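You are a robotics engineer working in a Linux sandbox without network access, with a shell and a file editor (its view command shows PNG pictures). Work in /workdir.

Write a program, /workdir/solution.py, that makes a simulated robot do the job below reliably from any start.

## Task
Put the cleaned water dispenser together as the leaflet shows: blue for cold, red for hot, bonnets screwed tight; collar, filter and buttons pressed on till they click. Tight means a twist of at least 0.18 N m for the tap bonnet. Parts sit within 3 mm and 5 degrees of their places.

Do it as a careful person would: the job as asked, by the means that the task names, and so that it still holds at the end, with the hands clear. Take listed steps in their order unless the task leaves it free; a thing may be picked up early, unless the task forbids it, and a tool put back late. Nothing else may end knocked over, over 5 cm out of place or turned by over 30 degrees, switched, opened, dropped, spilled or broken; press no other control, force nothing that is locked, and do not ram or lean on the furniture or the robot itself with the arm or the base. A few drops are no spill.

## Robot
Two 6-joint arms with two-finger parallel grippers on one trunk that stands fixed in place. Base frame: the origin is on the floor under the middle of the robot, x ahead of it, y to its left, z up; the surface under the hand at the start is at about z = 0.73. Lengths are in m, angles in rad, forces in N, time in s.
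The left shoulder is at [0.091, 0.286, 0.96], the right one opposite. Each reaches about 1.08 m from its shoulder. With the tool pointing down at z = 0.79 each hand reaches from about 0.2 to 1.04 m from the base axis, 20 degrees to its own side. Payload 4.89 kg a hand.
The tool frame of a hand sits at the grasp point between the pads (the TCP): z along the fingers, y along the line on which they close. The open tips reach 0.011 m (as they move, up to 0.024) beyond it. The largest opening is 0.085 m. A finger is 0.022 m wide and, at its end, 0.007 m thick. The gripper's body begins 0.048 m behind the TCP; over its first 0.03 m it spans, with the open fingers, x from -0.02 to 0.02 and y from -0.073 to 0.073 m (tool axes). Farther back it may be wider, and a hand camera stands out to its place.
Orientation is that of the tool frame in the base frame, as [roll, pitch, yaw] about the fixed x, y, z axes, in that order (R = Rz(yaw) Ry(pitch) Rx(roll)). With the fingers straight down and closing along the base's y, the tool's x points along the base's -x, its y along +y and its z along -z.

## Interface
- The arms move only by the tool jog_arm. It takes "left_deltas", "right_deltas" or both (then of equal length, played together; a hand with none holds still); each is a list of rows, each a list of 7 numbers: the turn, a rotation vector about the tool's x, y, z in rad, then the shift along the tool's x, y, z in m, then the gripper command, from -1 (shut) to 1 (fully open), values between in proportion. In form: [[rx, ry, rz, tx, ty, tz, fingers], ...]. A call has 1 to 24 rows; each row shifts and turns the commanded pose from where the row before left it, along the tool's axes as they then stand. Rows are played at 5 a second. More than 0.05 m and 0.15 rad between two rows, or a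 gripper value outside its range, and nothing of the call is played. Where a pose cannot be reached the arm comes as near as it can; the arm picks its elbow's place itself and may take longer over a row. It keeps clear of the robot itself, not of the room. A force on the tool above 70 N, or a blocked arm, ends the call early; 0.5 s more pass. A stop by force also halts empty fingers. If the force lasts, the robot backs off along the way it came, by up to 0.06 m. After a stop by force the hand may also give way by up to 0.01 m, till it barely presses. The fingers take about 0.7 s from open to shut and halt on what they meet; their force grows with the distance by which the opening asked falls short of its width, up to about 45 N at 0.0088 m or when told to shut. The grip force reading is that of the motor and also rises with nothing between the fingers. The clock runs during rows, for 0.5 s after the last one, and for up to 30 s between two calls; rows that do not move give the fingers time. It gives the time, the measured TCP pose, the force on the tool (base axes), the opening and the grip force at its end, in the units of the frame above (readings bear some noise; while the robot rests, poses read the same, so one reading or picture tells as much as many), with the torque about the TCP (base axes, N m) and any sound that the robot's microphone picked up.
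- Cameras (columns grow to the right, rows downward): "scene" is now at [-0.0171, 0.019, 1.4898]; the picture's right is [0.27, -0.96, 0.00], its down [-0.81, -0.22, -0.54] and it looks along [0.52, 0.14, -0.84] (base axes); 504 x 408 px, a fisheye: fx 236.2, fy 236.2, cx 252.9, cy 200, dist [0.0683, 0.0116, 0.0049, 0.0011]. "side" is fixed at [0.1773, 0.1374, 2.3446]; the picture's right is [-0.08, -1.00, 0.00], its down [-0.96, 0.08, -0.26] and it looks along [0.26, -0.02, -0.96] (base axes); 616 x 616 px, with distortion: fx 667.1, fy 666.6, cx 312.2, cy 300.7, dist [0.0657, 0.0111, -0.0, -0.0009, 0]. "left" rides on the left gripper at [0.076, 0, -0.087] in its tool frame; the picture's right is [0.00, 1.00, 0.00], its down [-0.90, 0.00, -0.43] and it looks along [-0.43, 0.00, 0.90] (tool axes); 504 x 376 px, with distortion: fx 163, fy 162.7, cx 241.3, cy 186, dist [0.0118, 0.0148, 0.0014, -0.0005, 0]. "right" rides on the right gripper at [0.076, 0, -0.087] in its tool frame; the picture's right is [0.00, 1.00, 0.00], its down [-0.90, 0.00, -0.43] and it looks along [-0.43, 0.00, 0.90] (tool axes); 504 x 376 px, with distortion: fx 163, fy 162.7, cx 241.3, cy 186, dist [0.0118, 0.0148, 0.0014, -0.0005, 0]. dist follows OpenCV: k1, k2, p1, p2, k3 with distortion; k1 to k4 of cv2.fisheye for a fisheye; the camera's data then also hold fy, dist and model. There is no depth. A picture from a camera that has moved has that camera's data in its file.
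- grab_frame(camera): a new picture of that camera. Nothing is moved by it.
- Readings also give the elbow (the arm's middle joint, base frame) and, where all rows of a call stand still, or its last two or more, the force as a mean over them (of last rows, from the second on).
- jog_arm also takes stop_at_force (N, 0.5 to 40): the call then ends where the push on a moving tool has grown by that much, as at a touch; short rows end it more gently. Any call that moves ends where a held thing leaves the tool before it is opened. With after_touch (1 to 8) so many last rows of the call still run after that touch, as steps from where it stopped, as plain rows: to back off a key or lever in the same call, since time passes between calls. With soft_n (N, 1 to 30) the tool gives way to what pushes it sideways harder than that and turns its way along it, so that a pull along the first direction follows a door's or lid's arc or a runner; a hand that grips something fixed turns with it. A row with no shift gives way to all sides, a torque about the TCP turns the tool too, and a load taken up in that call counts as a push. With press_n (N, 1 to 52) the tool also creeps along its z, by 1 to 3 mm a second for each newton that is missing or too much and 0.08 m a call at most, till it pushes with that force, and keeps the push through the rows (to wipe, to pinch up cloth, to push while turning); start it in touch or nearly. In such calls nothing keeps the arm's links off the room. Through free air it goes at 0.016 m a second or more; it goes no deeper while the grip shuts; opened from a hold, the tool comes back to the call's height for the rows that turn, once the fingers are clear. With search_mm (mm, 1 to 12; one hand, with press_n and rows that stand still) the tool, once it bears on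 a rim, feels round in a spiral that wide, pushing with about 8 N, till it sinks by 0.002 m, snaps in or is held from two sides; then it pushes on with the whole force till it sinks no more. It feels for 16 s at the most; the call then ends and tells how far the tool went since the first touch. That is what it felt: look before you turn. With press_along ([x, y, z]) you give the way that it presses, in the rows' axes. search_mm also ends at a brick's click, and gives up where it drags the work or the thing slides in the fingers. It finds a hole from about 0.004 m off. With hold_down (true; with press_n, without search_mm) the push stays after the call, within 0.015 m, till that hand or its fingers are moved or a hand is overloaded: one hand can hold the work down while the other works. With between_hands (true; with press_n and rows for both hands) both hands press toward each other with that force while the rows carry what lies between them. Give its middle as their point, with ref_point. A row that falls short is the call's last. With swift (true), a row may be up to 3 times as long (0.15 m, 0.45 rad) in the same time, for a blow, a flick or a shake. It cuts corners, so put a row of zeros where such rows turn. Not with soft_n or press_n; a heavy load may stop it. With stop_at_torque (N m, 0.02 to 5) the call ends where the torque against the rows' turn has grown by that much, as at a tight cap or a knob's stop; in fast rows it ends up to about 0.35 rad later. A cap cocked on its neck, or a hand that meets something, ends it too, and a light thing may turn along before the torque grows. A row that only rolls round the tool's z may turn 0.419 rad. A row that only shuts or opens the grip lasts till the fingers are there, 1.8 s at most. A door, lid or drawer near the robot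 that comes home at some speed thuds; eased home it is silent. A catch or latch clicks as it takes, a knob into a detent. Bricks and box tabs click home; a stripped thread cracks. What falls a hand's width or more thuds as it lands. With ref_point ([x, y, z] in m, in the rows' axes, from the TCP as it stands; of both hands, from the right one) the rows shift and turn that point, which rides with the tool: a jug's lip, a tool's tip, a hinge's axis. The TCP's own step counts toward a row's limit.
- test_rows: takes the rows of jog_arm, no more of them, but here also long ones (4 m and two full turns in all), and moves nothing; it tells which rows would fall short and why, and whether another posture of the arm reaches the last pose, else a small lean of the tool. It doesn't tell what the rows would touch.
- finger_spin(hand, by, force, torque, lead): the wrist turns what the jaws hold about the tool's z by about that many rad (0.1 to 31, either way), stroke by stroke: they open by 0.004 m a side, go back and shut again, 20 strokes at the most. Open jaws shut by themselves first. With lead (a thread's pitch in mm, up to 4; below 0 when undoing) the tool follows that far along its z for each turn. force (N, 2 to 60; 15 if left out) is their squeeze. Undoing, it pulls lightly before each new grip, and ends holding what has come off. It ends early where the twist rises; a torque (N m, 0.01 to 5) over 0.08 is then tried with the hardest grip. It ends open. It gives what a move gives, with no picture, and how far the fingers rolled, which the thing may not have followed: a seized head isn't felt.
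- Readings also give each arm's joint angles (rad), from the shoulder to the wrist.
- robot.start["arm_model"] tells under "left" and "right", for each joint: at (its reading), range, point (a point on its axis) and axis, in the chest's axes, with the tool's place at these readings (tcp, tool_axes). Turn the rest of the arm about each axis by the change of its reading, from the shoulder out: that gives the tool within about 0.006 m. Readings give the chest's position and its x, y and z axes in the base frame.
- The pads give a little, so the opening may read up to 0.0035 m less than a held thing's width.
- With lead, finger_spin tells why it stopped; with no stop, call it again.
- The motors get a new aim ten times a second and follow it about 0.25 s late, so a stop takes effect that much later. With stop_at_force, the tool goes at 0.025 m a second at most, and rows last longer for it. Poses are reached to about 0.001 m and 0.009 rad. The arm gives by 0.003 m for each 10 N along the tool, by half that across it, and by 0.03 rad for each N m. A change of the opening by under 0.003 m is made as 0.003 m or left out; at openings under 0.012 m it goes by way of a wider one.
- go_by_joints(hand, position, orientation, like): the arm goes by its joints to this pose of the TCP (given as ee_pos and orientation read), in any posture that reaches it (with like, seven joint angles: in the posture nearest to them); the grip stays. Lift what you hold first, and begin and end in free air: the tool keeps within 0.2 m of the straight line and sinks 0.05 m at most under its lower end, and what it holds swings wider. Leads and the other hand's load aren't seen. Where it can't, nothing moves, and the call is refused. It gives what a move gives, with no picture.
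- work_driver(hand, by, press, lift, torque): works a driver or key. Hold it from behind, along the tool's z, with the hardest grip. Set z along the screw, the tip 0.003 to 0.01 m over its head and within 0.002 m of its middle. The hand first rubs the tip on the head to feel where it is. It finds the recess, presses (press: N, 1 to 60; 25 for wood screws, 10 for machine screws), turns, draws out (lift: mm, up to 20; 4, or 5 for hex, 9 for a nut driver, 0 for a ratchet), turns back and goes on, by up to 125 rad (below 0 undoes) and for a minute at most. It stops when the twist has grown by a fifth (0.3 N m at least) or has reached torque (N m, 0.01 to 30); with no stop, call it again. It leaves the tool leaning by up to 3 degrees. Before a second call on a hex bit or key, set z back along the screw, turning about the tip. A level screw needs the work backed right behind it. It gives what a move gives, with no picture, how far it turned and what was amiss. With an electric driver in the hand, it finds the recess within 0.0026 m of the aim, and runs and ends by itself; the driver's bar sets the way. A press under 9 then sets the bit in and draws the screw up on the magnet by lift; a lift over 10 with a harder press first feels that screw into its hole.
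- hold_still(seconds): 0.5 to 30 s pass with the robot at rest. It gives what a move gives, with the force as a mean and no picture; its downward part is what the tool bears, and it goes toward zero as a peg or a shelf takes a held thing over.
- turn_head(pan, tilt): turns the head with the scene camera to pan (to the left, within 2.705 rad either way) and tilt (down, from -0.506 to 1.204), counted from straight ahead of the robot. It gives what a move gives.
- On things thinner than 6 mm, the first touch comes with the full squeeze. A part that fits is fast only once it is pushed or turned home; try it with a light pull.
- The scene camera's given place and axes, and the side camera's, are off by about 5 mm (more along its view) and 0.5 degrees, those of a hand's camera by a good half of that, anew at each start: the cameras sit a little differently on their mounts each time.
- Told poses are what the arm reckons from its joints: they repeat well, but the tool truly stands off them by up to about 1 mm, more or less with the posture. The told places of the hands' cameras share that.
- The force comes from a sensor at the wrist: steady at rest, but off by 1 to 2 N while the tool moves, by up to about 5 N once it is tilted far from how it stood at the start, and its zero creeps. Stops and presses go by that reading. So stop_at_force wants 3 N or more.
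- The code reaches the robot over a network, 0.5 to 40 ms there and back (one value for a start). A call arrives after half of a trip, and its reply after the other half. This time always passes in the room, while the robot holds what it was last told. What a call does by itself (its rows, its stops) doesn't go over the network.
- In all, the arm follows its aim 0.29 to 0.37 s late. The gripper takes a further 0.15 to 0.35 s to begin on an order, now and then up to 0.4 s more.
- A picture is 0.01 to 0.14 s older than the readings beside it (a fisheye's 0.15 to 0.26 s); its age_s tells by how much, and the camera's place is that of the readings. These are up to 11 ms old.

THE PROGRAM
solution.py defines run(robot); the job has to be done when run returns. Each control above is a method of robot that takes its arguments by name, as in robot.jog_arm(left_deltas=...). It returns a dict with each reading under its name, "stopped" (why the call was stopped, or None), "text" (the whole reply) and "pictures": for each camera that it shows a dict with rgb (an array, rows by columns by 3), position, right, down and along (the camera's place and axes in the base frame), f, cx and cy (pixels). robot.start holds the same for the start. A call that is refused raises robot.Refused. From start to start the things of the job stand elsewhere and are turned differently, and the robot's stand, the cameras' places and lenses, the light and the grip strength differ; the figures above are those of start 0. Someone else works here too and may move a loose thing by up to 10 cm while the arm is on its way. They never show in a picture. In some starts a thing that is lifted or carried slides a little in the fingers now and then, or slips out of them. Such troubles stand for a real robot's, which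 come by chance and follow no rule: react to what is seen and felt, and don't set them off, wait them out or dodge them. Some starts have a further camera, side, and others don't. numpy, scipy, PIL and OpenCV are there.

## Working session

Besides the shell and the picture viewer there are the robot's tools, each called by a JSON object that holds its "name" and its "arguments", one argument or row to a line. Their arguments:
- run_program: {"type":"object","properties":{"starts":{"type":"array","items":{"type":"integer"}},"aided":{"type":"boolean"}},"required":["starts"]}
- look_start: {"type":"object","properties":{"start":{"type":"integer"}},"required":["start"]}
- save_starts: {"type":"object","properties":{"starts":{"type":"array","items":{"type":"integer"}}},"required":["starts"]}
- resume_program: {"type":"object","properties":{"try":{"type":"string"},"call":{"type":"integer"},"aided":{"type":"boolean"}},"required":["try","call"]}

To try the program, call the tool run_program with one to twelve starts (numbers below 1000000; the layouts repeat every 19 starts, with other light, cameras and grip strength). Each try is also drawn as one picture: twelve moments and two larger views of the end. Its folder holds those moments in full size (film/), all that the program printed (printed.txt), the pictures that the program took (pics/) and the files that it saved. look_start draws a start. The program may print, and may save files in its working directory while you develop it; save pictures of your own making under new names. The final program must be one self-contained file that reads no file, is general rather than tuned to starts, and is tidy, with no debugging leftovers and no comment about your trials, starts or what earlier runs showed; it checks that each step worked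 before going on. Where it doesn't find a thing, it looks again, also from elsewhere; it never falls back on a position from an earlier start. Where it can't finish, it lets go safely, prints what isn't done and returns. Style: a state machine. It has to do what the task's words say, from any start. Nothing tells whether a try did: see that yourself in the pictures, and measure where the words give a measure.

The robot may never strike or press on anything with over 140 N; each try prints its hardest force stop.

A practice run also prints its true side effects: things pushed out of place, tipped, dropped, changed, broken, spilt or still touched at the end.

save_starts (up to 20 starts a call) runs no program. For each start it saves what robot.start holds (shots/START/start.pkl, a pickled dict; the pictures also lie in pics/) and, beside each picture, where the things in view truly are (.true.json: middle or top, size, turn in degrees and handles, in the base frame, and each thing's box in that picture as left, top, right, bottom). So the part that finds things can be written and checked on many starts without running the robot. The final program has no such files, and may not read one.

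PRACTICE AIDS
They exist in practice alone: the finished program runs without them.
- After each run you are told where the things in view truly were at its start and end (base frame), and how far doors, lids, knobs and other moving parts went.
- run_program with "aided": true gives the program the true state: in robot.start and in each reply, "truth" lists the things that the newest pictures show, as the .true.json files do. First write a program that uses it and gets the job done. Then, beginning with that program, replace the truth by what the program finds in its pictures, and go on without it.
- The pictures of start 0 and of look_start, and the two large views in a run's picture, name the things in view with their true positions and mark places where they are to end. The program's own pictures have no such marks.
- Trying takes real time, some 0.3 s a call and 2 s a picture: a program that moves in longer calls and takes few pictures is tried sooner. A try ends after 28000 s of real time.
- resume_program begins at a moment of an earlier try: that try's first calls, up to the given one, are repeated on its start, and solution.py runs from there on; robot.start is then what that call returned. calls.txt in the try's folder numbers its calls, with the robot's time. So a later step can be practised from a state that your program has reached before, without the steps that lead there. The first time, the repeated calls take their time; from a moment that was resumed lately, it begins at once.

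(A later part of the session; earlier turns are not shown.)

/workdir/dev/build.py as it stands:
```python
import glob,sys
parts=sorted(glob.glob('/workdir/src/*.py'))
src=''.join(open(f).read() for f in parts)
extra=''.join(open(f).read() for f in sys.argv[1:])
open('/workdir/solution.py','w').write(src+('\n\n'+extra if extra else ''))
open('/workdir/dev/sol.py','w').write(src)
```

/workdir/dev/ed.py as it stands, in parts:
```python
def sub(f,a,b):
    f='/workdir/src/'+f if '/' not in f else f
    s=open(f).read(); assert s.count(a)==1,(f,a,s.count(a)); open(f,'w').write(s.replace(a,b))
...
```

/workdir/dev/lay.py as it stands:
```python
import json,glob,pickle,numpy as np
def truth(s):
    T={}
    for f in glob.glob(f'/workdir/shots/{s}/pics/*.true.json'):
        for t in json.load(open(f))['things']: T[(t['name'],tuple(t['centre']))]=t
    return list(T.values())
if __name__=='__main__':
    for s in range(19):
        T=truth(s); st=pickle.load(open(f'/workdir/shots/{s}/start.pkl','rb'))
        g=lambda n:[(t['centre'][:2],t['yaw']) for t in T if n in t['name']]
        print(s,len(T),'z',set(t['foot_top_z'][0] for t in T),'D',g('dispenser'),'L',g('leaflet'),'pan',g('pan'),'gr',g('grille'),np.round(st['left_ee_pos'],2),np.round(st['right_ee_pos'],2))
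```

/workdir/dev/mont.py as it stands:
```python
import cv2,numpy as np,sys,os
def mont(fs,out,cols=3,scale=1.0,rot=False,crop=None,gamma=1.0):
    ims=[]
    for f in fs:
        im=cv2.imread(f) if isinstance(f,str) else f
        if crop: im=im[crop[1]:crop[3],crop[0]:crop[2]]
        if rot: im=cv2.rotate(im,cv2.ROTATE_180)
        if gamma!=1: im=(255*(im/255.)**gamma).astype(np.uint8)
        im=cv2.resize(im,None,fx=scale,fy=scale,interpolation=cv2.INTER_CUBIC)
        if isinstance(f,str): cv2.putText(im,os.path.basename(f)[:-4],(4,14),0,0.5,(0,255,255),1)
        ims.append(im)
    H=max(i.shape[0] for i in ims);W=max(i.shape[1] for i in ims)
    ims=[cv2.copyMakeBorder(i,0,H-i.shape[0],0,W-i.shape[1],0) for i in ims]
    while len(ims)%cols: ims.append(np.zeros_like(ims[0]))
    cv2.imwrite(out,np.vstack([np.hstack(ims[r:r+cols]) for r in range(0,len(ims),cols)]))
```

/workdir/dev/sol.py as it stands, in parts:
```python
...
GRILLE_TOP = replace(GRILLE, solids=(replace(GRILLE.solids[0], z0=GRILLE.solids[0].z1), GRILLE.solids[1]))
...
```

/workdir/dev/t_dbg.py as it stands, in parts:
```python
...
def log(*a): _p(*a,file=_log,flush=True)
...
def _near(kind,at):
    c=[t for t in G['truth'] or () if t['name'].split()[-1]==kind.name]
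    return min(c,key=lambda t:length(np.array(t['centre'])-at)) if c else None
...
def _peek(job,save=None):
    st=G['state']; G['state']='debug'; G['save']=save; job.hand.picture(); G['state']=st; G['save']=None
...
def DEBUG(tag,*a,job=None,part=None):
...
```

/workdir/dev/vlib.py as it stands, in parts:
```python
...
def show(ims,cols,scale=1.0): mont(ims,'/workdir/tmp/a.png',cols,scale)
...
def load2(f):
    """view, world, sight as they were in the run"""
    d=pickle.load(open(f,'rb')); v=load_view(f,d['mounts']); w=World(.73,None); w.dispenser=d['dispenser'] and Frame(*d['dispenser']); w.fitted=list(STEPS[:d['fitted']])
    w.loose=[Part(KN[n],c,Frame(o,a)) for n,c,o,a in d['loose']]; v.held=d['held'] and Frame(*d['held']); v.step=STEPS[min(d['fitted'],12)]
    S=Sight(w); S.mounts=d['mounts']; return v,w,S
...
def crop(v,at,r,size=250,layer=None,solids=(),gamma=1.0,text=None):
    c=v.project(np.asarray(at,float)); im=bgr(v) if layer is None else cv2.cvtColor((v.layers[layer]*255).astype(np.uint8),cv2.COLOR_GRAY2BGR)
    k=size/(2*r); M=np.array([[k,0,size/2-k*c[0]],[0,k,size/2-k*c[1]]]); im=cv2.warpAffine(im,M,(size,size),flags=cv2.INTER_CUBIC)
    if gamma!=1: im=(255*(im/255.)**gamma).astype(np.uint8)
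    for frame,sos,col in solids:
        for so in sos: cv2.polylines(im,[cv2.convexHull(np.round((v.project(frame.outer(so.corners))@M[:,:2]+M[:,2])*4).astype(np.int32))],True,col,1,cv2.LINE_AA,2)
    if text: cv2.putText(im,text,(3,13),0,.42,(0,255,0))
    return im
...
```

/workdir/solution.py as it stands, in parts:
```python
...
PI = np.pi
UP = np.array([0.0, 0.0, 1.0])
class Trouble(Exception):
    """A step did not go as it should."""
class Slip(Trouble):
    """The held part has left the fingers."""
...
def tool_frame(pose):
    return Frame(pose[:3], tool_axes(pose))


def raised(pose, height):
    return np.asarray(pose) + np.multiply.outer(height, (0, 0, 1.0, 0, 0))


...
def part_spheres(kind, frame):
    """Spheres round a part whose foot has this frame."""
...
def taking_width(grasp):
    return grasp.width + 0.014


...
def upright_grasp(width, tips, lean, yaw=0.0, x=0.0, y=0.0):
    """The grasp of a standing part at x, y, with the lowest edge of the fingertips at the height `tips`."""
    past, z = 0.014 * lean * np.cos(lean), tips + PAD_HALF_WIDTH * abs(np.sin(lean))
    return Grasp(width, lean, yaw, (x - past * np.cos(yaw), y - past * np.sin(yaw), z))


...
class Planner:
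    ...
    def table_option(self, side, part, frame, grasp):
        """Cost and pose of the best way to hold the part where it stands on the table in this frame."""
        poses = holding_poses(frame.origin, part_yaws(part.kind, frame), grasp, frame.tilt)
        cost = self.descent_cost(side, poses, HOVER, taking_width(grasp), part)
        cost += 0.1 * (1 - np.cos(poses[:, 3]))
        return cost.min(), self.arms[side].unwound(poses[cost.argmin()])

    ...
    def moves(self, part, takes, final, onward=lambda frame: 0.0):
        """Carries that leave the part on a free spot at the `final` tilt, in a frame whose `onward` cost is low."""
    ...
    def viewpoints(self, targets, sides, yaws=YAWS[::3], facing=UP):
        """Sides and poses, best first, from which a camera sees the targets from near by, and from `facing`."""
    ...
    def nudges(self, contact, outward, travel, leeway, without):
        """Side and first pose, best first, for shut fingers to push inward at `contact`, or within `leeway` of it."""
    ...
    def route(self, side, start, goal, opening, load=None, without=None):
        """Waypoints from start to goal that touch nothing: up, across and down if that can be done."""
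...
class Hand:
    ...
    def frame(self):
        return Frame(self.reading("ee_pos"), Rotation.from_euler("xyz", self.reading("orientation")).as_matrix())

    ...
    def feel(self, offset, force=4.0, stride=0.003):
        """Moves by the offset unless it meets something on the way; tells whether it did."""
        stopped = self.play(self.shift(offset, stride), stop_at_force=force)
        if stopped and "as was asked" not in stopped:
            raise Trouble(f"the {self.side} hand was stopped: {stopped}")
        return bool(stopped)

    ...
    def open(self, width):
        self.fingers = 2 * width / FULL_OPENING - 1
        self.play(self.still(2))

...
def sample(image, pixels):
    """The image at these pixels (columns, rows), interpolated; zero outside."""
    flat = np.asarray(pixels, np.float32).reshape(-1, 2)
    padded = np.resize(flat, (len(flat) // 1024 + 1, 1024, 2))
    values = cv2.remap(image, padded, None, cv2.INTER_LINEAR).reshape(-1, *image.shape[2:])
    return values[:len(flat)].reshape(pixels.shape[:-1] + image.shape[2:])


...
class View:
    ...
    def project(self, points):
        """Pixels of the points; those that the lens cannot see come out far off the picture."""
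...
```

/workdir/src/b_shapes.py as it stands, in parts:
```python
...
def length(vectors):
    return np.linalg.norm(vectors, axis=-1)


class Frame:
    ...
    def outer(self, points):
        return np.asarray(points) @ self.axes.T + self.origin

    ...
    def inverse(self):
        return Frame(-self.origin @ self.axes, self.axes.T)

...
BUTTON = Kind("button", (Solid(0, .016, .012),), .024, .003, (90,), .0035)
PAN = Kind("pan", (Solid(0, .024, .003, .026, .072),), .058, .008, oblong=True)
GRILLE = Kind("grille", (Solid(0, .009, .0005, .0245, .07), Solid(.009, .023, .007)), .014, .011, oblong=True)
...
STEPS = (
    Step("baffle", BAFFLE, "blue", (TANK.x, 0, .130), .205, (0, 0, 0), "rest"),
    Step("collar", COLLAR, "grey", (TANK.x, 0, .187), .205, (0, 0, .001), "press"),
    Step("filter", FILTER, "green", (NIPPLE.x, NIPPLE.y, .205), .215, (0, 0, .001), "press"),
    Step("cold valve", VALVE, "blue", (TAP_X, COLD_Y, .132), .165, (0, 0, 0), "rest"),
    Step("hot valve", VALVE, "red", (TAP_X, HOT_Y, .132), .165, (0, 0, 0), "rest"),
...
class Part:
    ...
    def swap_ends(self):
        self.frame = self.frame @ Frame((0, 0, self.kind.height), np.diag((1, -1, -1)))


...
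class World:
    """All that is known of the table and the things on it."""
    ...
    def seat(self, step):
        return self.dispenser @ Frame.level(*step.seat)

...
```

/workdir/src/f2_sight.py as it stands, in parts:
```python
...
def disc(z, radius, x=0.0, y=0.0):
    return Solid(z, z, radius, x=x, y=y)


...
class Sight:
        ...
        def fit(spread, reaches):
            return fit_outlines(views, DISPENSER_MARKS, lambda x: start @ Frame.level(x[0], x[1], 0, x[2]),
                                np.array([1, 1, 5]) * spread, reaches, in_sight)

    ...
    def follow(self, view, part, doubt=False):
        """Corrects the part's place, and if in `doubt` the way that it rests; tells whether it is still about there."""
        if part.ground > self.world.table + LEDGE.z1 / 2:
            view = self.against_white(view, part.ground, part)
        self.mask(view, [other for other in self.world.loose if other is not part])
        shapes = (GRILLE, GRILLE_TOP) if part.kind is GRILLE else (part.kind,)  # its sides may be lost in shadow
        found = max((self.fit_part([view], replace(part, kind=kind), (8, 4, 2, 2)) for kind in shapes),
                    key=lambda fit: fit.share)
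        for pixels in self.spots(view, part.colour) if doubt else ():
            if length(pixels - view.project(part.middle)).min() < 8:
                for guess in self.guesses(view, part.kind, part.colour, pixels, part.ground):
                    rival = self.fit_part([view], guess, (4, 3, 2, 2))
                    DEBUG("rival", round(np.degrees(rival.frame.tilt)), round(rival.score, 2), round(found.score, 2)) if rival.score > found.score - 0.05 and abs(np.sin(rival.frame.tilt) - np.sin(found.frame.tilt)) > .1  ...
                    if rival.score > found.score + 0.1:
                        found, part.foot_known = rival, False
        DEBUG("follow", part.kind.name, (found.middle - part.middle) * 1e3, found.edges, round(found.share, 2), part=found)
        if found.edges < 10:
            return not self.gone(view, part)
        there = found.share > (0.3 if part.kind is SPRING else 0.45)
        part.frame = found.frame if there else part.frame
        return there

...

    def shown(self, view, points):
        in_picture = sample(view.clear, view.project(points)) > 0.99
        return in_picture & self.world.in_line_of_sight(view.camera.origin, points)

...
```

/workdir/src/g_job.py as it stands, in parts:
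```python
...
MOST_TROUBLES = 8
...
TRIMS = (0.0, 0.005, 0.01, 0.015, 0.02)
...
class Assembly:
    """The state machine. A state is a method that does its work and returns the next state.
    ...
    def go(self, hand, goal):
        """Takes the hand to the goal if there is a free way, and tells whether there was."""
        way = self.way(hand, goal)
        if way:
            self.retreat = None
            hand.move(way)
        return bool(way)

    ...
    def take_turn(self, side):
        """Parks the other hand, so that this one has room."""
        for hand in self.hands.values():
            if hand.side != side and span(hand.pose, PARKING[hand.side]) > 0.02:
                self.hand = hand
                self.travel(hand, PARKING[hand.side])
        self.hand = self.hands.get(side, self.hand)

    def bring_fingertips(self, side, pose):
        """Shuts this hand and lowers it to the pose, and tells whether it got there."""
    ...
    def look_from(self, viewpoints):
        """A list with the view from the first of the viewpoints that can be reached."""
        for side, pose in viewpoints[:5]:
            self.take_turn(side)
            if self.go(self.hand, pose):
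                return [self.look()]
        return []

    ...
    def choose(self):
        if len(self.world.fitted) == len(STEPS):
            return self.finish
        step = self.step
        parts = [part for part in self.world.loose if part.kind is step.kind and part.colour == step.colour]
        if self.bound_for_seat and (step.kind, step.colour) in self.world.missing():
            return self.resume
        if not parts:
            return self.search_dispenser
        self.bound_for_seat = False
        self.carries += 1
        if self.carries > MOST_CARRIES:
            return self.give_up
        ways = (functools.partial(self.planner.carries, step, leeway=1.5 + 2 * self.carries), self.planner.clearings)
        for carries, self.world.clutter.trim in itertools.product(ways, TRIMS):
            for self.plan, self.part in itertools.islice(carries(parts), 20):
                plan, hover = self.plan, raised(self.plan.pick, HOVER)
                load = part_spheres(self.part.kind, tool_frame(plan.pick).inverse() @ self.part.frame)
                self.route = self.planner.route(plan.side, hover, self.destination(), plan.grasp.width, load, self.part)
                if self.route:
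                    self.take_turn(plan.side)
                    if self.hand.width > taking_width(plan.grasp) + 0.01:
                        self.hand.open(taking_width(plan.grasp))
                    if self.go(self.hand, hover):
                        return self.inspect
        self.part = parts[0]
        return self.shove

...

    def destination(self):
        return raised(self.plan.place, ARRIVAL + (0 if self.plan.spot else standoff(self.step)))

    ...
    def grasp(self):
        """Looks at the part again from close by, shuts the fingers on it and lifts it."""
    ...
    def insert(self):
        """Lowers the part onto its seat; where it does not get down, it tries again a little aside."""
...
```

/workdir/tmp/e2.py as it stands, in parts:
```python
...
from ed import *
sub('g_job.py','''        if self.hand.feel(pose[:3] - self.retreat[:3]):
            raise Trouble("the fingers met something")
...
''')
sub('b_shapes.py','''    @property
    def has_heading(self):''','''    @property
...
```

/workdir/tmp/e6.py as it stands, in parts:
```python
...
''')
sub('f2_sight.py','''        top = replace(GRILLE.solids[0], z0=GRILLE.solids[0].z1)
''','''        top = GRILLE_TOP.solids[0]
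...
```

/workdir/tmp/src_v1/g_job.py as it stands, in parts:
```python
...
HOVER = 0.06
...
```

```bash
cd /workdir && cat > tmp/e.py <<'E'
import sys; sys.path.insert(0,'dev')
from ed import *
sub('f2_sight.py','key=lambda fit: fit.share)','key=lambda fit: fit.share - 20 * length(fit.middle - part.middle))')
sub('b_shapes.py','.058, .008, oblong=True)','.058, .008, (90,), oblong=True)')
sub('f2_sight.py','''    def shown(self, view, points):''','''    def hollowness(self, view, pan, z):
        """How unevenly the face at the height z of a pan on its side is lit; a plain bottom is lit evenly."""
        face = np.moveaxis(np.mgrid[-.022:.022:12j, -.05:.05:21j, z:z:1j], 0, -1)[:, :, 0]
        light = np.log(sample(view.rgb, view.project(pan.frame.outer(face))).sum(-1) + 20)
        return np.ptp(np.median(light, 1))

    def shown(self, view, points):''')
sub('g_job.py','''        step = self.step
        parts = [part for''','''        for self.part in self.world.loose:
            if self.part.kind is PAN and self.part.frame.tilt > 0.1:
                return self.tip_back
        step = self.step
        parts = [part for''')
sub('g_job.py','''    def destination(self):''','''    def tip_back(self):
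        """The pan has fallen on its side. The fingers push its upper rim, so that it tips onto its bottom."""
        pan, views = self.part, []
        for z, outward in ((-0.003, -1), (PAN.height + 0.003, 1)):
            face = pan.frame.outer(disc(z, 0.02).corners * (1, 3, 1))
            views += self.look_from(self.planner.viewpoints(face, self.hands, facing=outward * pan.frame.axes[:, 2]))
        if len(views) < 2 or not all(self.sight.follow(view, pan) for view in views):
            raise Trouble("the fallen pan is not seen from both sides")
        DEBUG("hollow", self.sight.hollowness(views[0], pan, 0), self.sight.hollowness(views[1], pan, PAN.height), pan.frame.axes[:, 2] @ G.get("open", UP))
        if self.sight.hollowness(views[0], pan, 0) > self.sight.hollowness(views[1], pan, PAN.height):
            pan.swap_ends()
        outward = pan.frame.axes[:, 2]
        contact = pan.middle + 0.025 * outward + 0.018 * UP
        for self.world.clutter.trim in TRIMS:
            for side, pose in self.planner.nudges(contact, outward, 0.04, 0.03, pan)[:4]:
                if self.bring_fingertips(side, pose):
                    self.hand.feel(-0.04 * outward)
                    self.retreat = raised(self.hand.pose, 0.03)
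                    return self.recover
        raise Trouble("no way to tip the pan back")

    def destination(self):''')
E
python tmp/e.py; cat > dev/t_side.py <<'E'


# ---- practice only: lay the pan on its side to exercise the recovery
import os as _os
_rng=np.random.default_rng(int.from_bytes(_os.urandom(4),'little'))
_ALL=STEPS; STEPS=_ALL[11:]+_ALL[:11]; G['laid']=0; G['laying']=False; MOST_TROUBLES=7
_bodies=World.bodies
World.bodies=lambda self,without=None: _bodies(self,without)+([(s.kind,self.seat(s)) for s in _ALL[1:11]] if self.dispenser and self.loose else [])
_adv=Assembly.advance
def _advance(self):
    nxt=_adv(self)
    return self.finish if len(self.world.fitted)==2 else nxt
_advance.__name__='advance'; Assembly.advance=_advance
_choose=Assembly.choose
def choose(self):
    pans=[p for p in self.world.loose if p.kind is PAN]
    if pans and pans[0].frame.tilt<.1 and G['laid']<3:
        P=self.planner; part=self.part=pans[0]; _peek(self); t=_near(PAN,part.middle); log('pan upright; truth',t and (t['centre'],t['tilt']))
        gs=[upright_grasp(.0025,.011,s*np.cos(yaw),yaw,0.0,y) for s in np.radians([-45,-50,-40]) for yaw in (0.,PI) for y in (-.0737,.0737)]
        takes=sorted([(c,side,g,pose) for side in P.arms for g in gs for c,pose in [P.table_option(side,part,part.frame,g)] if c<np.inf],key=lambda t:t[0])
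        fs=P.free_spots; P.free_spots=lambda part: _rng.permutation(fs(part)[:70])
        plans=P.moves(part,takes,90,lambda f:_rng.uniform(0,30)); del P.free_spots
        for self.plan in plans:
            plan=self.plan; hover=raised(plan.pick,HOVER); load=part_spheres(PAN,tool_frame(plan.pick).inverse()@part.frame)
            self.route=P.route(plan.side,hover,self.destination(),plan.grasp.width,load,part)
            if self.route:
                self.take_turn(plan.side); self.hand.open(taking_width(plan.grasp))
                if self.go(self.hand,hover): G['laying']=True; G['laid']+=1; return self.inspect
        log('cannot lay it',len(takes),len(plans)); G['laid']=9
    return _choose(self)
Assembly.choose=choose
_sd=Assembly.set_down
def set_down(self):
    nxt=_sd(self)
    if G['laying']:
        G['laying']=False; G['open']=self.plan.spot.axes[:,2]; _peek(self); t=_near(PAN,self.part.middle); log('LAID',t and (t['centre'],t['tilt'],t['yaw']),G['open'])
        raise Slip('laid on its side on purpose')
    return nxt
Assembly.set_down=set_down
E
python dev/build.py dev/t_dbg.py dev/t_side.py && python -c "import ast;ast.parse(open('solution.py').read())"; find runs/050_* -name '*.pkl' ! -name '*inspect*' ! -name '*grasp*' -delete; rm -rf runs/049_start223/pics; du -sh .
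```

```text
519M	.
```

{"name": "run_program", "arguments": {
  "starts": [223,224,225,231,233,234],
  "aided": true
}}

```text
start 223: the program ran to its end; ended at 2640 s after 1166 calls; force stops 0; side effects: none; picture: runs/051_start223/film.png
truly, at the start (base frame, m): tank baffle middle [0.767, 0.301, 0.756], turned 164.0 degrees; tap valve middle [0.546, 0.076, 0.759], turned -28.0 degrees; tap spring middle [0.857, 0.268, 0.742], turned 135.0 degrees; tap valve middle [0.551, -0.182, 0.759], turned -17.0 degrees; tap spring middle [0.708, 0.186, 0.742], turned -13.0 degrees; drip pan middle [0.579, 0.226, 0.742], turned 105.0 degrees; drip grille middle [0.653, -0.296, 0.741], turned 118.0 degrees; bottle collar middle [0.912, -0.391, 0.758], turned 6.0 degrees; air filter middle [0.798, -0.142, 0.743], turned 88.0 degrees; tap bonnet middle [0.907, -0.135, 0.74], turned 66.0 degrees; tap button middle [0.768, 0.403, 0.738], turned 0.0 degrees; tap bonnet middle [0.671, -0.181, 0.74], turned 144.0 degrees; tap button middle [0.533, -0.022, 0.738], turned 104.0 degrees; desk water dispenser middle [0.72, 0.0, 0.837], turned -90.0 degrees
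truly, at the end (base frame, m): tank baffle middle [0.767, 0.301, 0.756], turned 164.0 degrees; tap valve middle [0.546, 0.076, 0.759], turned -28.0 degrees; tap spring middle [0.857, 0.268, 0.742], turned 135.0 degrees; tap valve middle [0.551, -0.182, 0.759], turned -17.0 degrees; tap spring middle [0.708, 0.186, 0.742], turned -13.0 degrees; drip pan middle [0.621, 0.001, 0.746], turned -90.0 degrees; drip grille middle [0.622, 0.001, 0.76], turned -90.0 degrees; bottle collar middle [0.912, -0.391, 0.758], turned 6.0 degrees; air filter middle [0.798, -0.142, 0.743], turned 88.0 degrees; tap bonnet middle [0.907, -0.135, 0.74], turned 66.0 degrees; tap button middle [0.768, 0.403, 0.738], turned 0.0 degrees; tap bonnet middle [0.671, -0.181, 0.74], turned 144.0 degrees; tap button middle [0.533, -0.022, 0.738], turned 104.0 degrees
drip pan: the part is no longer where it was
drip pan: the fingers are 10.8 mm apart
drip pan: the fingers met something
grille: it is not seen on its seat
grille: it is not seen on its seat
grille: it is not seen on its seat
grille: it is not seen on its seat
The dispenser is put together.

start 224: the program ran to its end; ended at 797 s after 440 calls; force stops 0; side effects: none; picture: runs/051_start224/film.png
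truly, at the start (base frame, m): tank baffle middle [0.686, 0.397, 0.756], turned 117.0 degrees; tap valve middle [0.503, -0.234, 0.759], turned 54.0 degrees; tap spring middle [0.613, 0.21, 0.742], turned 92.0 degrees; tap valve middle [0.668, 0.25, 0.759], turned 58.0 degrees; tap spring middle [0.546, 0.157, 0.742], turned -61.0 degrees; drip pan middle [0.477, 0.324, 0.742], turned 110.0 degrees; drip grille middle [0.446, -0.341, 0.741], turned 91.0 degrees; bottle collar middle [0.792, -0.202, 0.758], turned -97.0 degrees; air filter middle [0.443, -0.13, 0.743], turned 154.0 degrees; tap bonnet middle [0.594, -0.317, 0.74], turned -4.0 degrees; tap button middle [0.738, 0.13, 0.738], turned 105.0 degrees; tap bonnet middle [0.446, -0.183, 0.74], turned 75.0 degrees; tap button middle [0.68, -0.345, 0.738], turned 13.0 degrees; desk water dispenser middle [0.62, 0.0, 0.837], turned -90.0 degrees
truly, at the end (base frame, m): tank baffle middle [0.686, 0.397, 0.756], turned 117.0 degrees; tap valve middle [0.503, -0.234, 0.759], turned 54.0 degrees; tap spring middle [0.613, 0.21, 0.742], turned 92.0 degrees; tap valve middle [0.668, 0.25, 0.759], turned 58.0 degrees; tap spring middle [0.546, 0.157, 0.742], turned -61.0 degrees; drip pan middle [0.521, -0.001, 0.746], turned 90.0 degrees; drip grille middle [0.52, 0.001, 0.76], turned -90.0 degrees; bottle collar middle [0.792, -0.202, 0.758], turned -97.0 degrees; air filter middle [0.443, -0.13, 0.743], turned 154.0 degrees; tap bonnet middle [0.594, -0.317, 0.74], turned -4.0 degrees; tap button middle [0.738, 0.13, 0.738], turned 105.0 degrees; tap bonnet middle [0.446, -0.183, 0.74], turned 75.0 degrees; tap button middle [0.68, -0.345, 0.738], turned 13.0 degrees
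drip pan: the fingers met something
drip pan: the fingers met something
drip pan: the fingers met something
grille: laid on its side on purpose
The dispenser is put together.

start 225: the program ran to its end; ended at 775 s after 398 calls; force stops 0; side effects: none; picture: runs/051_start225/film.png
truly, at the start (base frame, m): tank baffle middle [0.66, 0.366, 0.756], turned 99.0 degrees; tap valve middle [0.44, 0.174, 0.759], turned 96.0 degrees; tap spring middle [0.633, 0.197, 0.742], turned 101.0 degrees; tap valve middle [0.487, -0.087, 0.759], turned -87.0 degrees; tap spring middle [0.346, 0.046, 0.742], turned 120.0 degrees; drip pan middle [0.48, 0.323, 0.742], turned 89.0 degrees; drip grille middle [0.361, -0.257, 0.741], turned -75.0 degrees; bottle collar middle [0.641, -0.148, 0.758], turned -48.0 degrees; air filter middle [0.507, -0.128, 0.743], turned -81.0 degrees; tap bonnet middle [0.491, -0.285, 0.74], turned 36.0 degrees; tap button middle [0.486, 0.434, 0.738], turned -112.0 degrees; tap bonnet middle [0.334, -0.068, 0.74], turned 156.0 degrees; tap button middle [0.432, -0.087, 0.738], turned -11.0 degrees; desk water dispenser middle [0.52, 0.05, 0.837], turned -90.0 degrees
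truly, at the end (base frame, m): tank baffle middle [0.66, 0.366, 0.756], turned 99.0 degrees; tap valve middle [0.44, 0.174, 0.759], turned 96.0 degrees; tap spring middle [0.633, 0.197, 0.742], turned 101.0 degrees; tap valve middle [0.487, -0.087, 0.759], turned -87.0 degrees; tap spring middle [0.346, 0.046, 0.742], turned 120.0 degrees; drip pan middle [0.421, 0.05, 0.746], turned -90.0 degrees; drip grille middle [0.42, 0.051, 0.76], turned -90.0 degrees; bottle collar middle [0.641, -0.148, 0.758], turned -48.0 degrees; air filter middle [0.507, -0.128, 0.743], turned -81.0 degrees; tap bonnet middle [0.491, -0.285, 0.74], turned 36.0 degrees; tap button middle [0.486, 0.434, 0.738], turned -112.0 degrees; tap bonnet middle [0.334, -0.068, 0.74], turned 156.0 degrees; tap button middle [0.432, -0.087, 0.738], turned -11.0 degrees
drip pan: the fingers are 10.8 mm apart
drip pan: the fingers are 10.8 mm apart
drip pan: the fingers are 10.8 mm apart
The dispenser is put together.

start 231: the program ran to its end; ended at 444 s after 213 calls; force stops 0; side effects: none; picture: runs/051_start231/film.png
truly, at the start (base frame, m): tank baffle middle [0.709, -0.302, 0.756], turned 6.0 degrees; tap valve middle [0.704, -0.2, 0.759], turned -69.0 degrees; tap spring middle [0.888, -0.293, 0.742], turned 136.0 degrees; tap valve middle [0.647, -0.194, 0.759], turned 77.0 degrees; tap spring middle [0.946, -0.217, 0.742], turned -4.0 degrees; drip pan middle [0.841, -0.471, 0.742], turned 109.0 degrees; drip grille middle [0.887, 0.299, 0.741], turned -16.0 degrees; bottle collar middle [0.706, 0.318, 0.758], turned 168.0 degrees; air filter middle [0.643, 0.184, 0.743], turned -125.0 degrees; tap bonnet middle [0.905, 0.158, 0.74], turned -35.0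 degrees; tap button middle [0.843, -0.237, 0.738], turned -111.0 degrees; tap bonnet middle [0.806, 0.116, 0.74], turned -97.0 degrees; tap button middle [0.86, 0.081, 0.738], turned 117.0 degrees; leaflet middle [0.472, -0.341, 0.863], turned 102.0 degrees; desk water dispenser middle [0.78, -0.05, 0.837], turned 90.0 degrees
truly, at the end (base frame, m): tank baffle middle [0.709, -0.302, 0.756], turned 6.0 degrees; tap valve middle [0.704, -0.2, 0.759], turned -69.0 degrees; tap spring middle [0.888, -0.293, 0.742], turned 136.0 degrees; tap valve middle [0.647, -0.194, 0.759], turned 77.0 degrees; tap spring middle [0.946, -0.217, 0.742], turned -4.0 degrees; drip pan middle [0.879, -0.049, 0.746], turned 90.0 degrees; drip grille middle [0.879, -0.049, 0.76], turned 90.0 degrees; bottle collar middle [0.706, 0.318, 0.758], turned 168.0 degrees; air filter middle [0.643, 0.184, 0.743], turned -125.0 degrees; tap bonnet middle [0.905, 0.158, 0.74], turned -35.0 degrees; tap button middle [0.843, -0.237, 0.738], turned -111.0 degrees; tap bonnet middle [0.806, 0.116, 0.74], turned -97.0 degrees; tap button middle [0.86, 0.081, 0.738], turned 117.0 degrees; leaflet middle [0.472, -0.341, 0.863], turned 102.0 degrees
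The dispenser is put together.

start 233: the program ran to its end; ended at 830 s after 433 calls; force stops 0; side effects: none; picture: runs/051_start233/film.png
truly, at the start (base frame, m): tank baffle middle [0.639, -0.42, 0.756], turned -153.0 degrees; tap valve middle [0.743, 0.237, 0.759], turned 63.0 degrees; tap spring middle [0.763, -0.336, 0.742], turned -177.0 degrees; tap valve middle [0.631, -0.327, 0.759], turned 97.0 degrees; tap spring middle [0.666, -0.558, 0.742], turned 77.0 degrees; drip pan middle [0.832, -0.474, 0.742], turned -121.0 degrees; drip grille middle [0.858, 0.15, 0.741], turned -139.0 degrees; bottle collar middle [0.62, 0.165, 0.758], turned 59.0 degrees; air filter middle [0.836, 0.038, 0.743], turned 124.0 degrees; tap bonnet middle [0.757, 0.31, 0.74], turned -113.0 degrees; tap button middle [0.763, -0.235, 0.738], turned -125.0 degrees; tap bonnet middle [0.575, 0.317, 0.74], turned -102.0 degrees; tap button middle [0.601, 0.024, 0.738], turned 93.0 degrees; leaflet middle [0.409, -0.428, 0.863], turned 84.0 degrees; desk water dispenser middle [0.73, -0.1, 0.837], turned 90.0 degrees
truly, at the end (base frame, m): tank baffle middle [0.639, -0.42, 0.756], turned -153.0 degrees; tap valve middle [0.743, 0.237, 0.759], turned 63.0 degrees; tap spring middle [0.763, -0.336, 0.742], turned -177.0 degrees; tap valve middle [0.631, -0.327, 0.759], turned 97.0 degrees; tap spring middle [0.666, -0.558, 0.742], turned 77.0 degrees; drip pan middle [0.83, -0.1, 0.746], turned 89.0 degrees; drip grille middle [0.83, -0.1, 0.76], turned -90.0 degrees; bottle collar middle [0.62, 0.165, 0.758], turned 59.0 degrees; air filter middle [0.871, 0.079, 0.743], turned 124.0 degrees; tap bonnet middle [0.757, 0.31, 0.74], turned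 -113.0 degrees; tap button middle [0.763, -0.235, 0.738], turned -125.0 degrees; tap bonnet middle [0.575, 0.317, 0.74], turned -102.0 degrees; tap button middle [0.601, 0.024, 0.738], turned 93.0 degrees; leaflet middle [0.409, -0.428, 0.863], turned 84.0 degrees
drip pan: the fingers are 10.8 mm apart
drip pan: the fingers met something
drip pan: the fingers met something
grille: laid on its side on purpose
The dispenser is put together.

start 234: the program ran to its end; ended at 911 s after 451 calls; force stops 0; side effects: none; picture: runs/051_start234/film.png
truly, at the start (base frame, m): tank baffle middle [0.611, 0.276, 0.756], turned -43.0 degrees; tap valve middle [0.669, -0.322, 0.759], turned -69.0 degrees; tap spring middle [0.717, 0.184, 0.742], turned -153.0 degrees; tap valve middle [0.419, 0.151, 0.759], turned -85.0 degrees; tap spring middle [0.645, 0.105, 0.742], turned 54.0 degrees; drip pan middle [0.494, 0.109, 0.742], turned -75.0 degrees; drip grille middle [0.561, -0.291, 0.741], turned -66.0 degrees; bottle collar middle [0.78, -0.466, 0.758], turned -87.0 degrees; air filter middle [0.403, -0.377, 0.743], turned -118.0 degrees; tap bonnet middle [0.748, -0.247, 0.74], turned -22.0 degrees; tap button middle [0.387, 0.013, 0.738], turned 53.0 degrees; tap bonnet middle [0.466, -0.237, 0.74], turned 142.0 degrees; tap button middle [0.365, -0.119, 0.738], turned 107.0 degrees; desk water dispenser middle [0.57, -0.1, 0.837], turned -90.0 degrees
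truly, at the end (base frame, m): tank baffle middle [0.611, 0.276, 0.756], turned -43.0 degrees; tap valve middle [0.669, -0.322, 0.759], turned -69.0 degrees; tap spring middle [0.717, 0.184, 0.742], turned -153.0 degrees; tap valve middle [0.419, 0.151, 0.759], turned -85.0 degrees; tap spring middle [0.645, 0.105, 0.742], turned 54.0 degrees; drip pan middle [0.471, -0.099, 0.746], turned 90.0 degrees; drip grille middle [0.47, -0.1, 0.76], turned -90.0 degrees; bottle collar middle [0.78, -0.466, 0.758], turned -87.0 degrees; air filter middle [0.403, -0.377, 0.743], turned -118.0 degrees; tap bonnet middle [0.748, -0.247, 0.74], turned -22.0 degrees; tap button middle [0.387, 0.013, 0.738], turned 53.0 degrees; tap bonnet middle [0.466, -0.237, 0.74], turned 142.0 degrees; tap button middle [0.365, -0.119, 0.738], turned 107.0 degrees
drip pan: the fingers met something
drip pan: the fingers are 10.9 mm apart
drip pan: the fingers are 10.9 mm apart
The dispenser is put together.
```

```bash
cd /workdir && rm -rf runs/051_*/pics; grep -n -A200 "^grille t" runs/051_start223/log.txt | grep -E "grille|seated|nudged" | cut -c1-190 | head -70; ls runs/051_start223 | grep check_grille | head -30 | tr '\n' ' '
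```

```text
51:grille t 633 cpu 62 right cost 2.9 lean -45 -45 
57-      grille-pan [ 8. -0.  6.] tilt 13 yaw 0.0 pan-seat [-1. -1.] believed [ 0.4 -0.5]
58-   nudged (0, np.float64(1.0), 0) 0.003 left False [ 30. -35.] 0.0 3.2
59-      grille-pan [ 8. -1.  6.] tilt 13 yaw 0.0 pan-seat [-1. -1.] believed [ 0.4 -0.5]
60-   nudged (0, np.float64(-1.0), 0) 0.0 right False [-80. -40.] 0.0 0.1
61-      grille-pan [ 8. -1.  6.] tilt 13 yaw 0.0 pan-seat [-1. -1.] believed [ 0.4 -0.5]
62-   nudged (1, 0, 0) 0.004 left False [ 30. -40.] 0.0 5.1
63-      grille-pan [-1.  0.  0.] tilt 0 yaw 0.0 pan-seat [-1. -1.] believed [ 0.4 -0.5]
66-   seated [ 0.7 -0.4  0. ] 112 112 0.62 0.99
68-   nudged (0, np.float64(1.0), 0) 0.005 left False [ 30. -35.] 0.0 5.5
69-      grille-pan [-1.  0.  0.] tilt 0 yaw 0.0 pan-seat [-1. -1.] believed [ 0.4 -0.5]
70-   nudged (0, np.float64(-1.0), 0) 0.002 right False [-80. -40.] 0.0 1.8
71-      grille-pan [-1.  0.  0.] tilt 0 yaw 0.0 pan-seat [-1. -1.] believed [ 0.4 -0.5]
72-   nudged (1, 0, 0) 0.006 left False [ 30. -45.] 0.0 6.2
73-      grille-pan [-1.  0.  0.] tilt 0 yaw 0.0 pan-seat [-1. -1.] believed [ 0.4 -0.5]
76-   seated [ 0.6 -0.4  0. ] 112 112 0.62 0.98
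78-   nudged (0, np.float64(1.0), 0) 0.007 left False [ 30. -40.] 0.0 6.6
79-      grille-pan [-1.  0.  0.] tilt 0 yaw 0.0 pan-seat [-1. -1.] believed [ 0.4 -0.5]
80-   nudged (0, np.float64(-1.0), 0) 0.004 right False [-80. -40.] 0.0 4.0
81-      grille-pan [-1.  0.  0.] tilt 0 yaw 0.0 pan-seat [-1. -1.] believed [ 0.4 -0.5]
82-   nudged (1, 0, 0) 0.008 left False [ 30. -45.] 0.0 6.5
83-      grille-pan [-1.  0.  0.] tilt 0 yaw 0.0 pan-seat [-1. -1.] believed [ 0.4 -0.5]
86-   seated [ 0.7 -0.3  0. ] 113 113 0.62 1.02
88-grille: it is not seen on its seat
94-   seated [ 0.5 -0.5  0. ] 113 113 0.62 0.98
96-   nudged (0, np.float64(1.0), 0) 0.005 left False [ 30. -35.] 0.0 5.8
97-      grille-pan [-1.  0.  0.] tilt 0 yaw 0.0 pan-seat [-1. -1.] believed [ 0.4 -0.3]
98-   nudged (0, np.float64(-1.0), 0) 0.002 right False [-80. -40.] 0.0 1.7
99-      grille-pan [-1.  0.  0.] tilt 0 yaw 0.0 pan-seat [-1. -1.] believed [ 0.4 -0.3]
100-   nudged (1, 0, 0) 0.006 left False [ 30. -45.] 0.0 5.2
101-      grille-pan [-1.  0.  0.] tilt 0 yaw 0.0 pan-seat [-1. -1.] believed [ 0.4 -0.3]
104-   seated [ 0.9 -0.6  0. ] 112 112 0.62 1.02
106-   nudged (0, np.float64(1.0), 0) 0.007 left False [ 30. -40.] 0.0 6.6
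107-      grille-pan [-1.  0.  0.] tilt 0 yaw 0.0 pan-seat [-1. -1.] believed [ 0.4 -0.3]
108-   nudged (0, np.float64(-1.0), 0) 0.004 right False [-80. -40.] 0.0 3.8
109-      grille-pan [-1.  0.  0.] tilt 0 yaw 0.0 pan-seat [-1. -1.] believed [ 0.4 -0.3]
110-   nudged (1, 0, 0) 0.008 left False [ 30. -45.] 0.0 7.6
111-      grille-pan [-1.  0.  0.] tilt 0 yaw 0.0 pan-seat [-1. -1.] believed [ 0.4 -0.3]
114-   seated [ 0.5 -0.3  0. ] 113 113 0.62 0.99
116-grille: it is not seen on its seat
122-   seated [ 0.5 -0.1  0. ] 115 115 0.62 0.98
124-   nudged (0, np.float64(1.0), 0) 0.005 left False [ 30. -35.] 0.0 5.4
125-      grille-pan [-1.  0.  0.] tilt 0 yaw 0.0 pan-seat [-1. -1.] believed [ 0.4 -0.5]
126-   nudged (0, np.float64(-1.0), 0) 0.002 right False [-80. -40.] 0.0 2.3
127-      grille-pan [-1.  0.  0.] tilt 0 yaw 0.0 pan-seat [-1. -1.] believed [ 0.4 -0.5]
128-   nudged (1, 0, 0) 0.006 left False [ 30. -45.] 0.0 4.8
129-      grille-pan [-1.  0.  0.] tilt 0 yaw 0.0 pan-seat [-1. -1.] believed [ 0.4 -0.5]
132-   seated [ 0.6 -0.1  0. ] 112 112 0.62 0.98
134-   nudged (0, np.float64(1.0), 0) 0.007 left False [ 30. -40.] 0.0 7.5
135-      grille-pan [-1.  0.  0.] tilt 0 yaw 0.0 pan-seat [-1. -1.] believed [ 0.4 -0.5]
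136-   nudged (0, np.float64(-1.0), 0) 0.004 right False [-80. -40.] 0.0 4.0
137-      grille-pan [-1.  0.  0.] tilt 0 yaw 0.0 pan-seat [-1. -1.] believed [ 0.4 -0.5]
138-   nudged (1, 0, 0) 0.008 left False [ 30. -45.] 0.0 9.1
139-      grille-pan [-1.  0.  0.] tilt 0 yaw 0.0 pan-seat [-1. -1.] believed [ 0.4 -0.5]
142-   seated [ 0.5 -0.3  0. ] 113 113 0.62 0.98
144-grille: it is not seen on its seat
150-   seated [ 0.9 -0.4  0. ] 112 112 0.62 1.02
152-   nudged (0, np.float64(1.0), 0) 0.005 left False [ 30. -35.] 0.0 4.6
153-      grille-pan [-1.  0.  0.] tilt 0 yaw 0.0 pan-seat [-1. -1.] believed [ 0.3 -0.5]
154-   nudged (0, np.float64(-1.0), 0) 0.002 right False [-80. -40.] 0.0 1.8
155-      grille-pan [-1.  0.  0.] tilt 0 yaw 0.0 pan-seat [-1. -1.] believed [ 0.3 -0.5]
156-   nudged (1, 0, 0) 0.006 left False [ 30. -45.] 0.0 5.3
157-      grille-pan [-1.  0.  0.] tilt 0 yaw 0.0 pan-seat [-1. -1.] believed [ 0.3 -0.5]
160-   seated [ 0.6 -0.2  0. ] 113 113 0.62 0.99
162-   nudged (0, np.float64(1.0), 0) 0.007 left False [ 30. -40.] 0.0 7.6
163-      grille-pan [-1.  0.  0.] tilt 0 yaw 0.0 pan-seat [-1. -1.] believed [ 0.3 -0.5]
164-   nudged (0, np.float64(-1.0), 0) 0.004 right False [-80. -40.] 0.0 4.2
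165-      grille-pan [-1.  0.  0.] tilt 0 yaw 0.0 pan-seat [-1. -1.] believed [ 0.3 -0.5]
166-   nudged (1, 0, 0) 0.008 left False [ 30. -45.] 0.0 7.6
167-      grille-pan [-1.  0.  0.] tilt 0 yaw 0.0 pan-seat [-1. -1.] believed [ 0.3 -0.5]
084_check_grille.pkl 085_check_grille.pkl 090_check_grille.pkl 091_check_grille.pkl 096_check_grille.pkl 097_check_grille.pkl 115_check_grille.pkl 116_check_grille.pkl 121_check_grille.pkl 122_check_grille.pkl 127_check_grille.pkl 128_check_grille.pkl 146_check_grille.pkl 147_check_grille.pkl 152_check_grille.pkl 153_check_grille.pkl 158_check_grille.pkl 159_check_grille.pkl 177_check_grille.pkl 178_check_grille.pkl 183_check_grille.pkl 184_check_grille.pkl 189_check_grille.pkl 190_check_grille.pkl 208_check_grille.pkl 209_check_grille.pkl 214_check_grille.pkl 
```

```bash
cd /workdir && cat > dev/m20.py <<'E'
import sys; sys.path.insert(0,'dev')
from vlib import *
ims=[]
for f in [f'runs/051_start223/{n}_check_grille.pkl' for n in ('084','085')]+sorted(glob.glob('runs/051_start223/*check_grille.pkl'))[-1:]:
    v,w,S=load2(f); w.fitted=list(STEPS[1:12]); w.loose=[]; seat=w.seat(STEPS[12])
    ims.append(crop(v,seat.origin,70,600)); ims.append(crop(v,seat.origin,70,600,solids=[(seat,GRILLE_TOP.solids[:1],(0,255,0))]))
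show(ims[::2]+ims[1::2],3,.85)
E
python dev/m20.py
```

```text
(no output)
```

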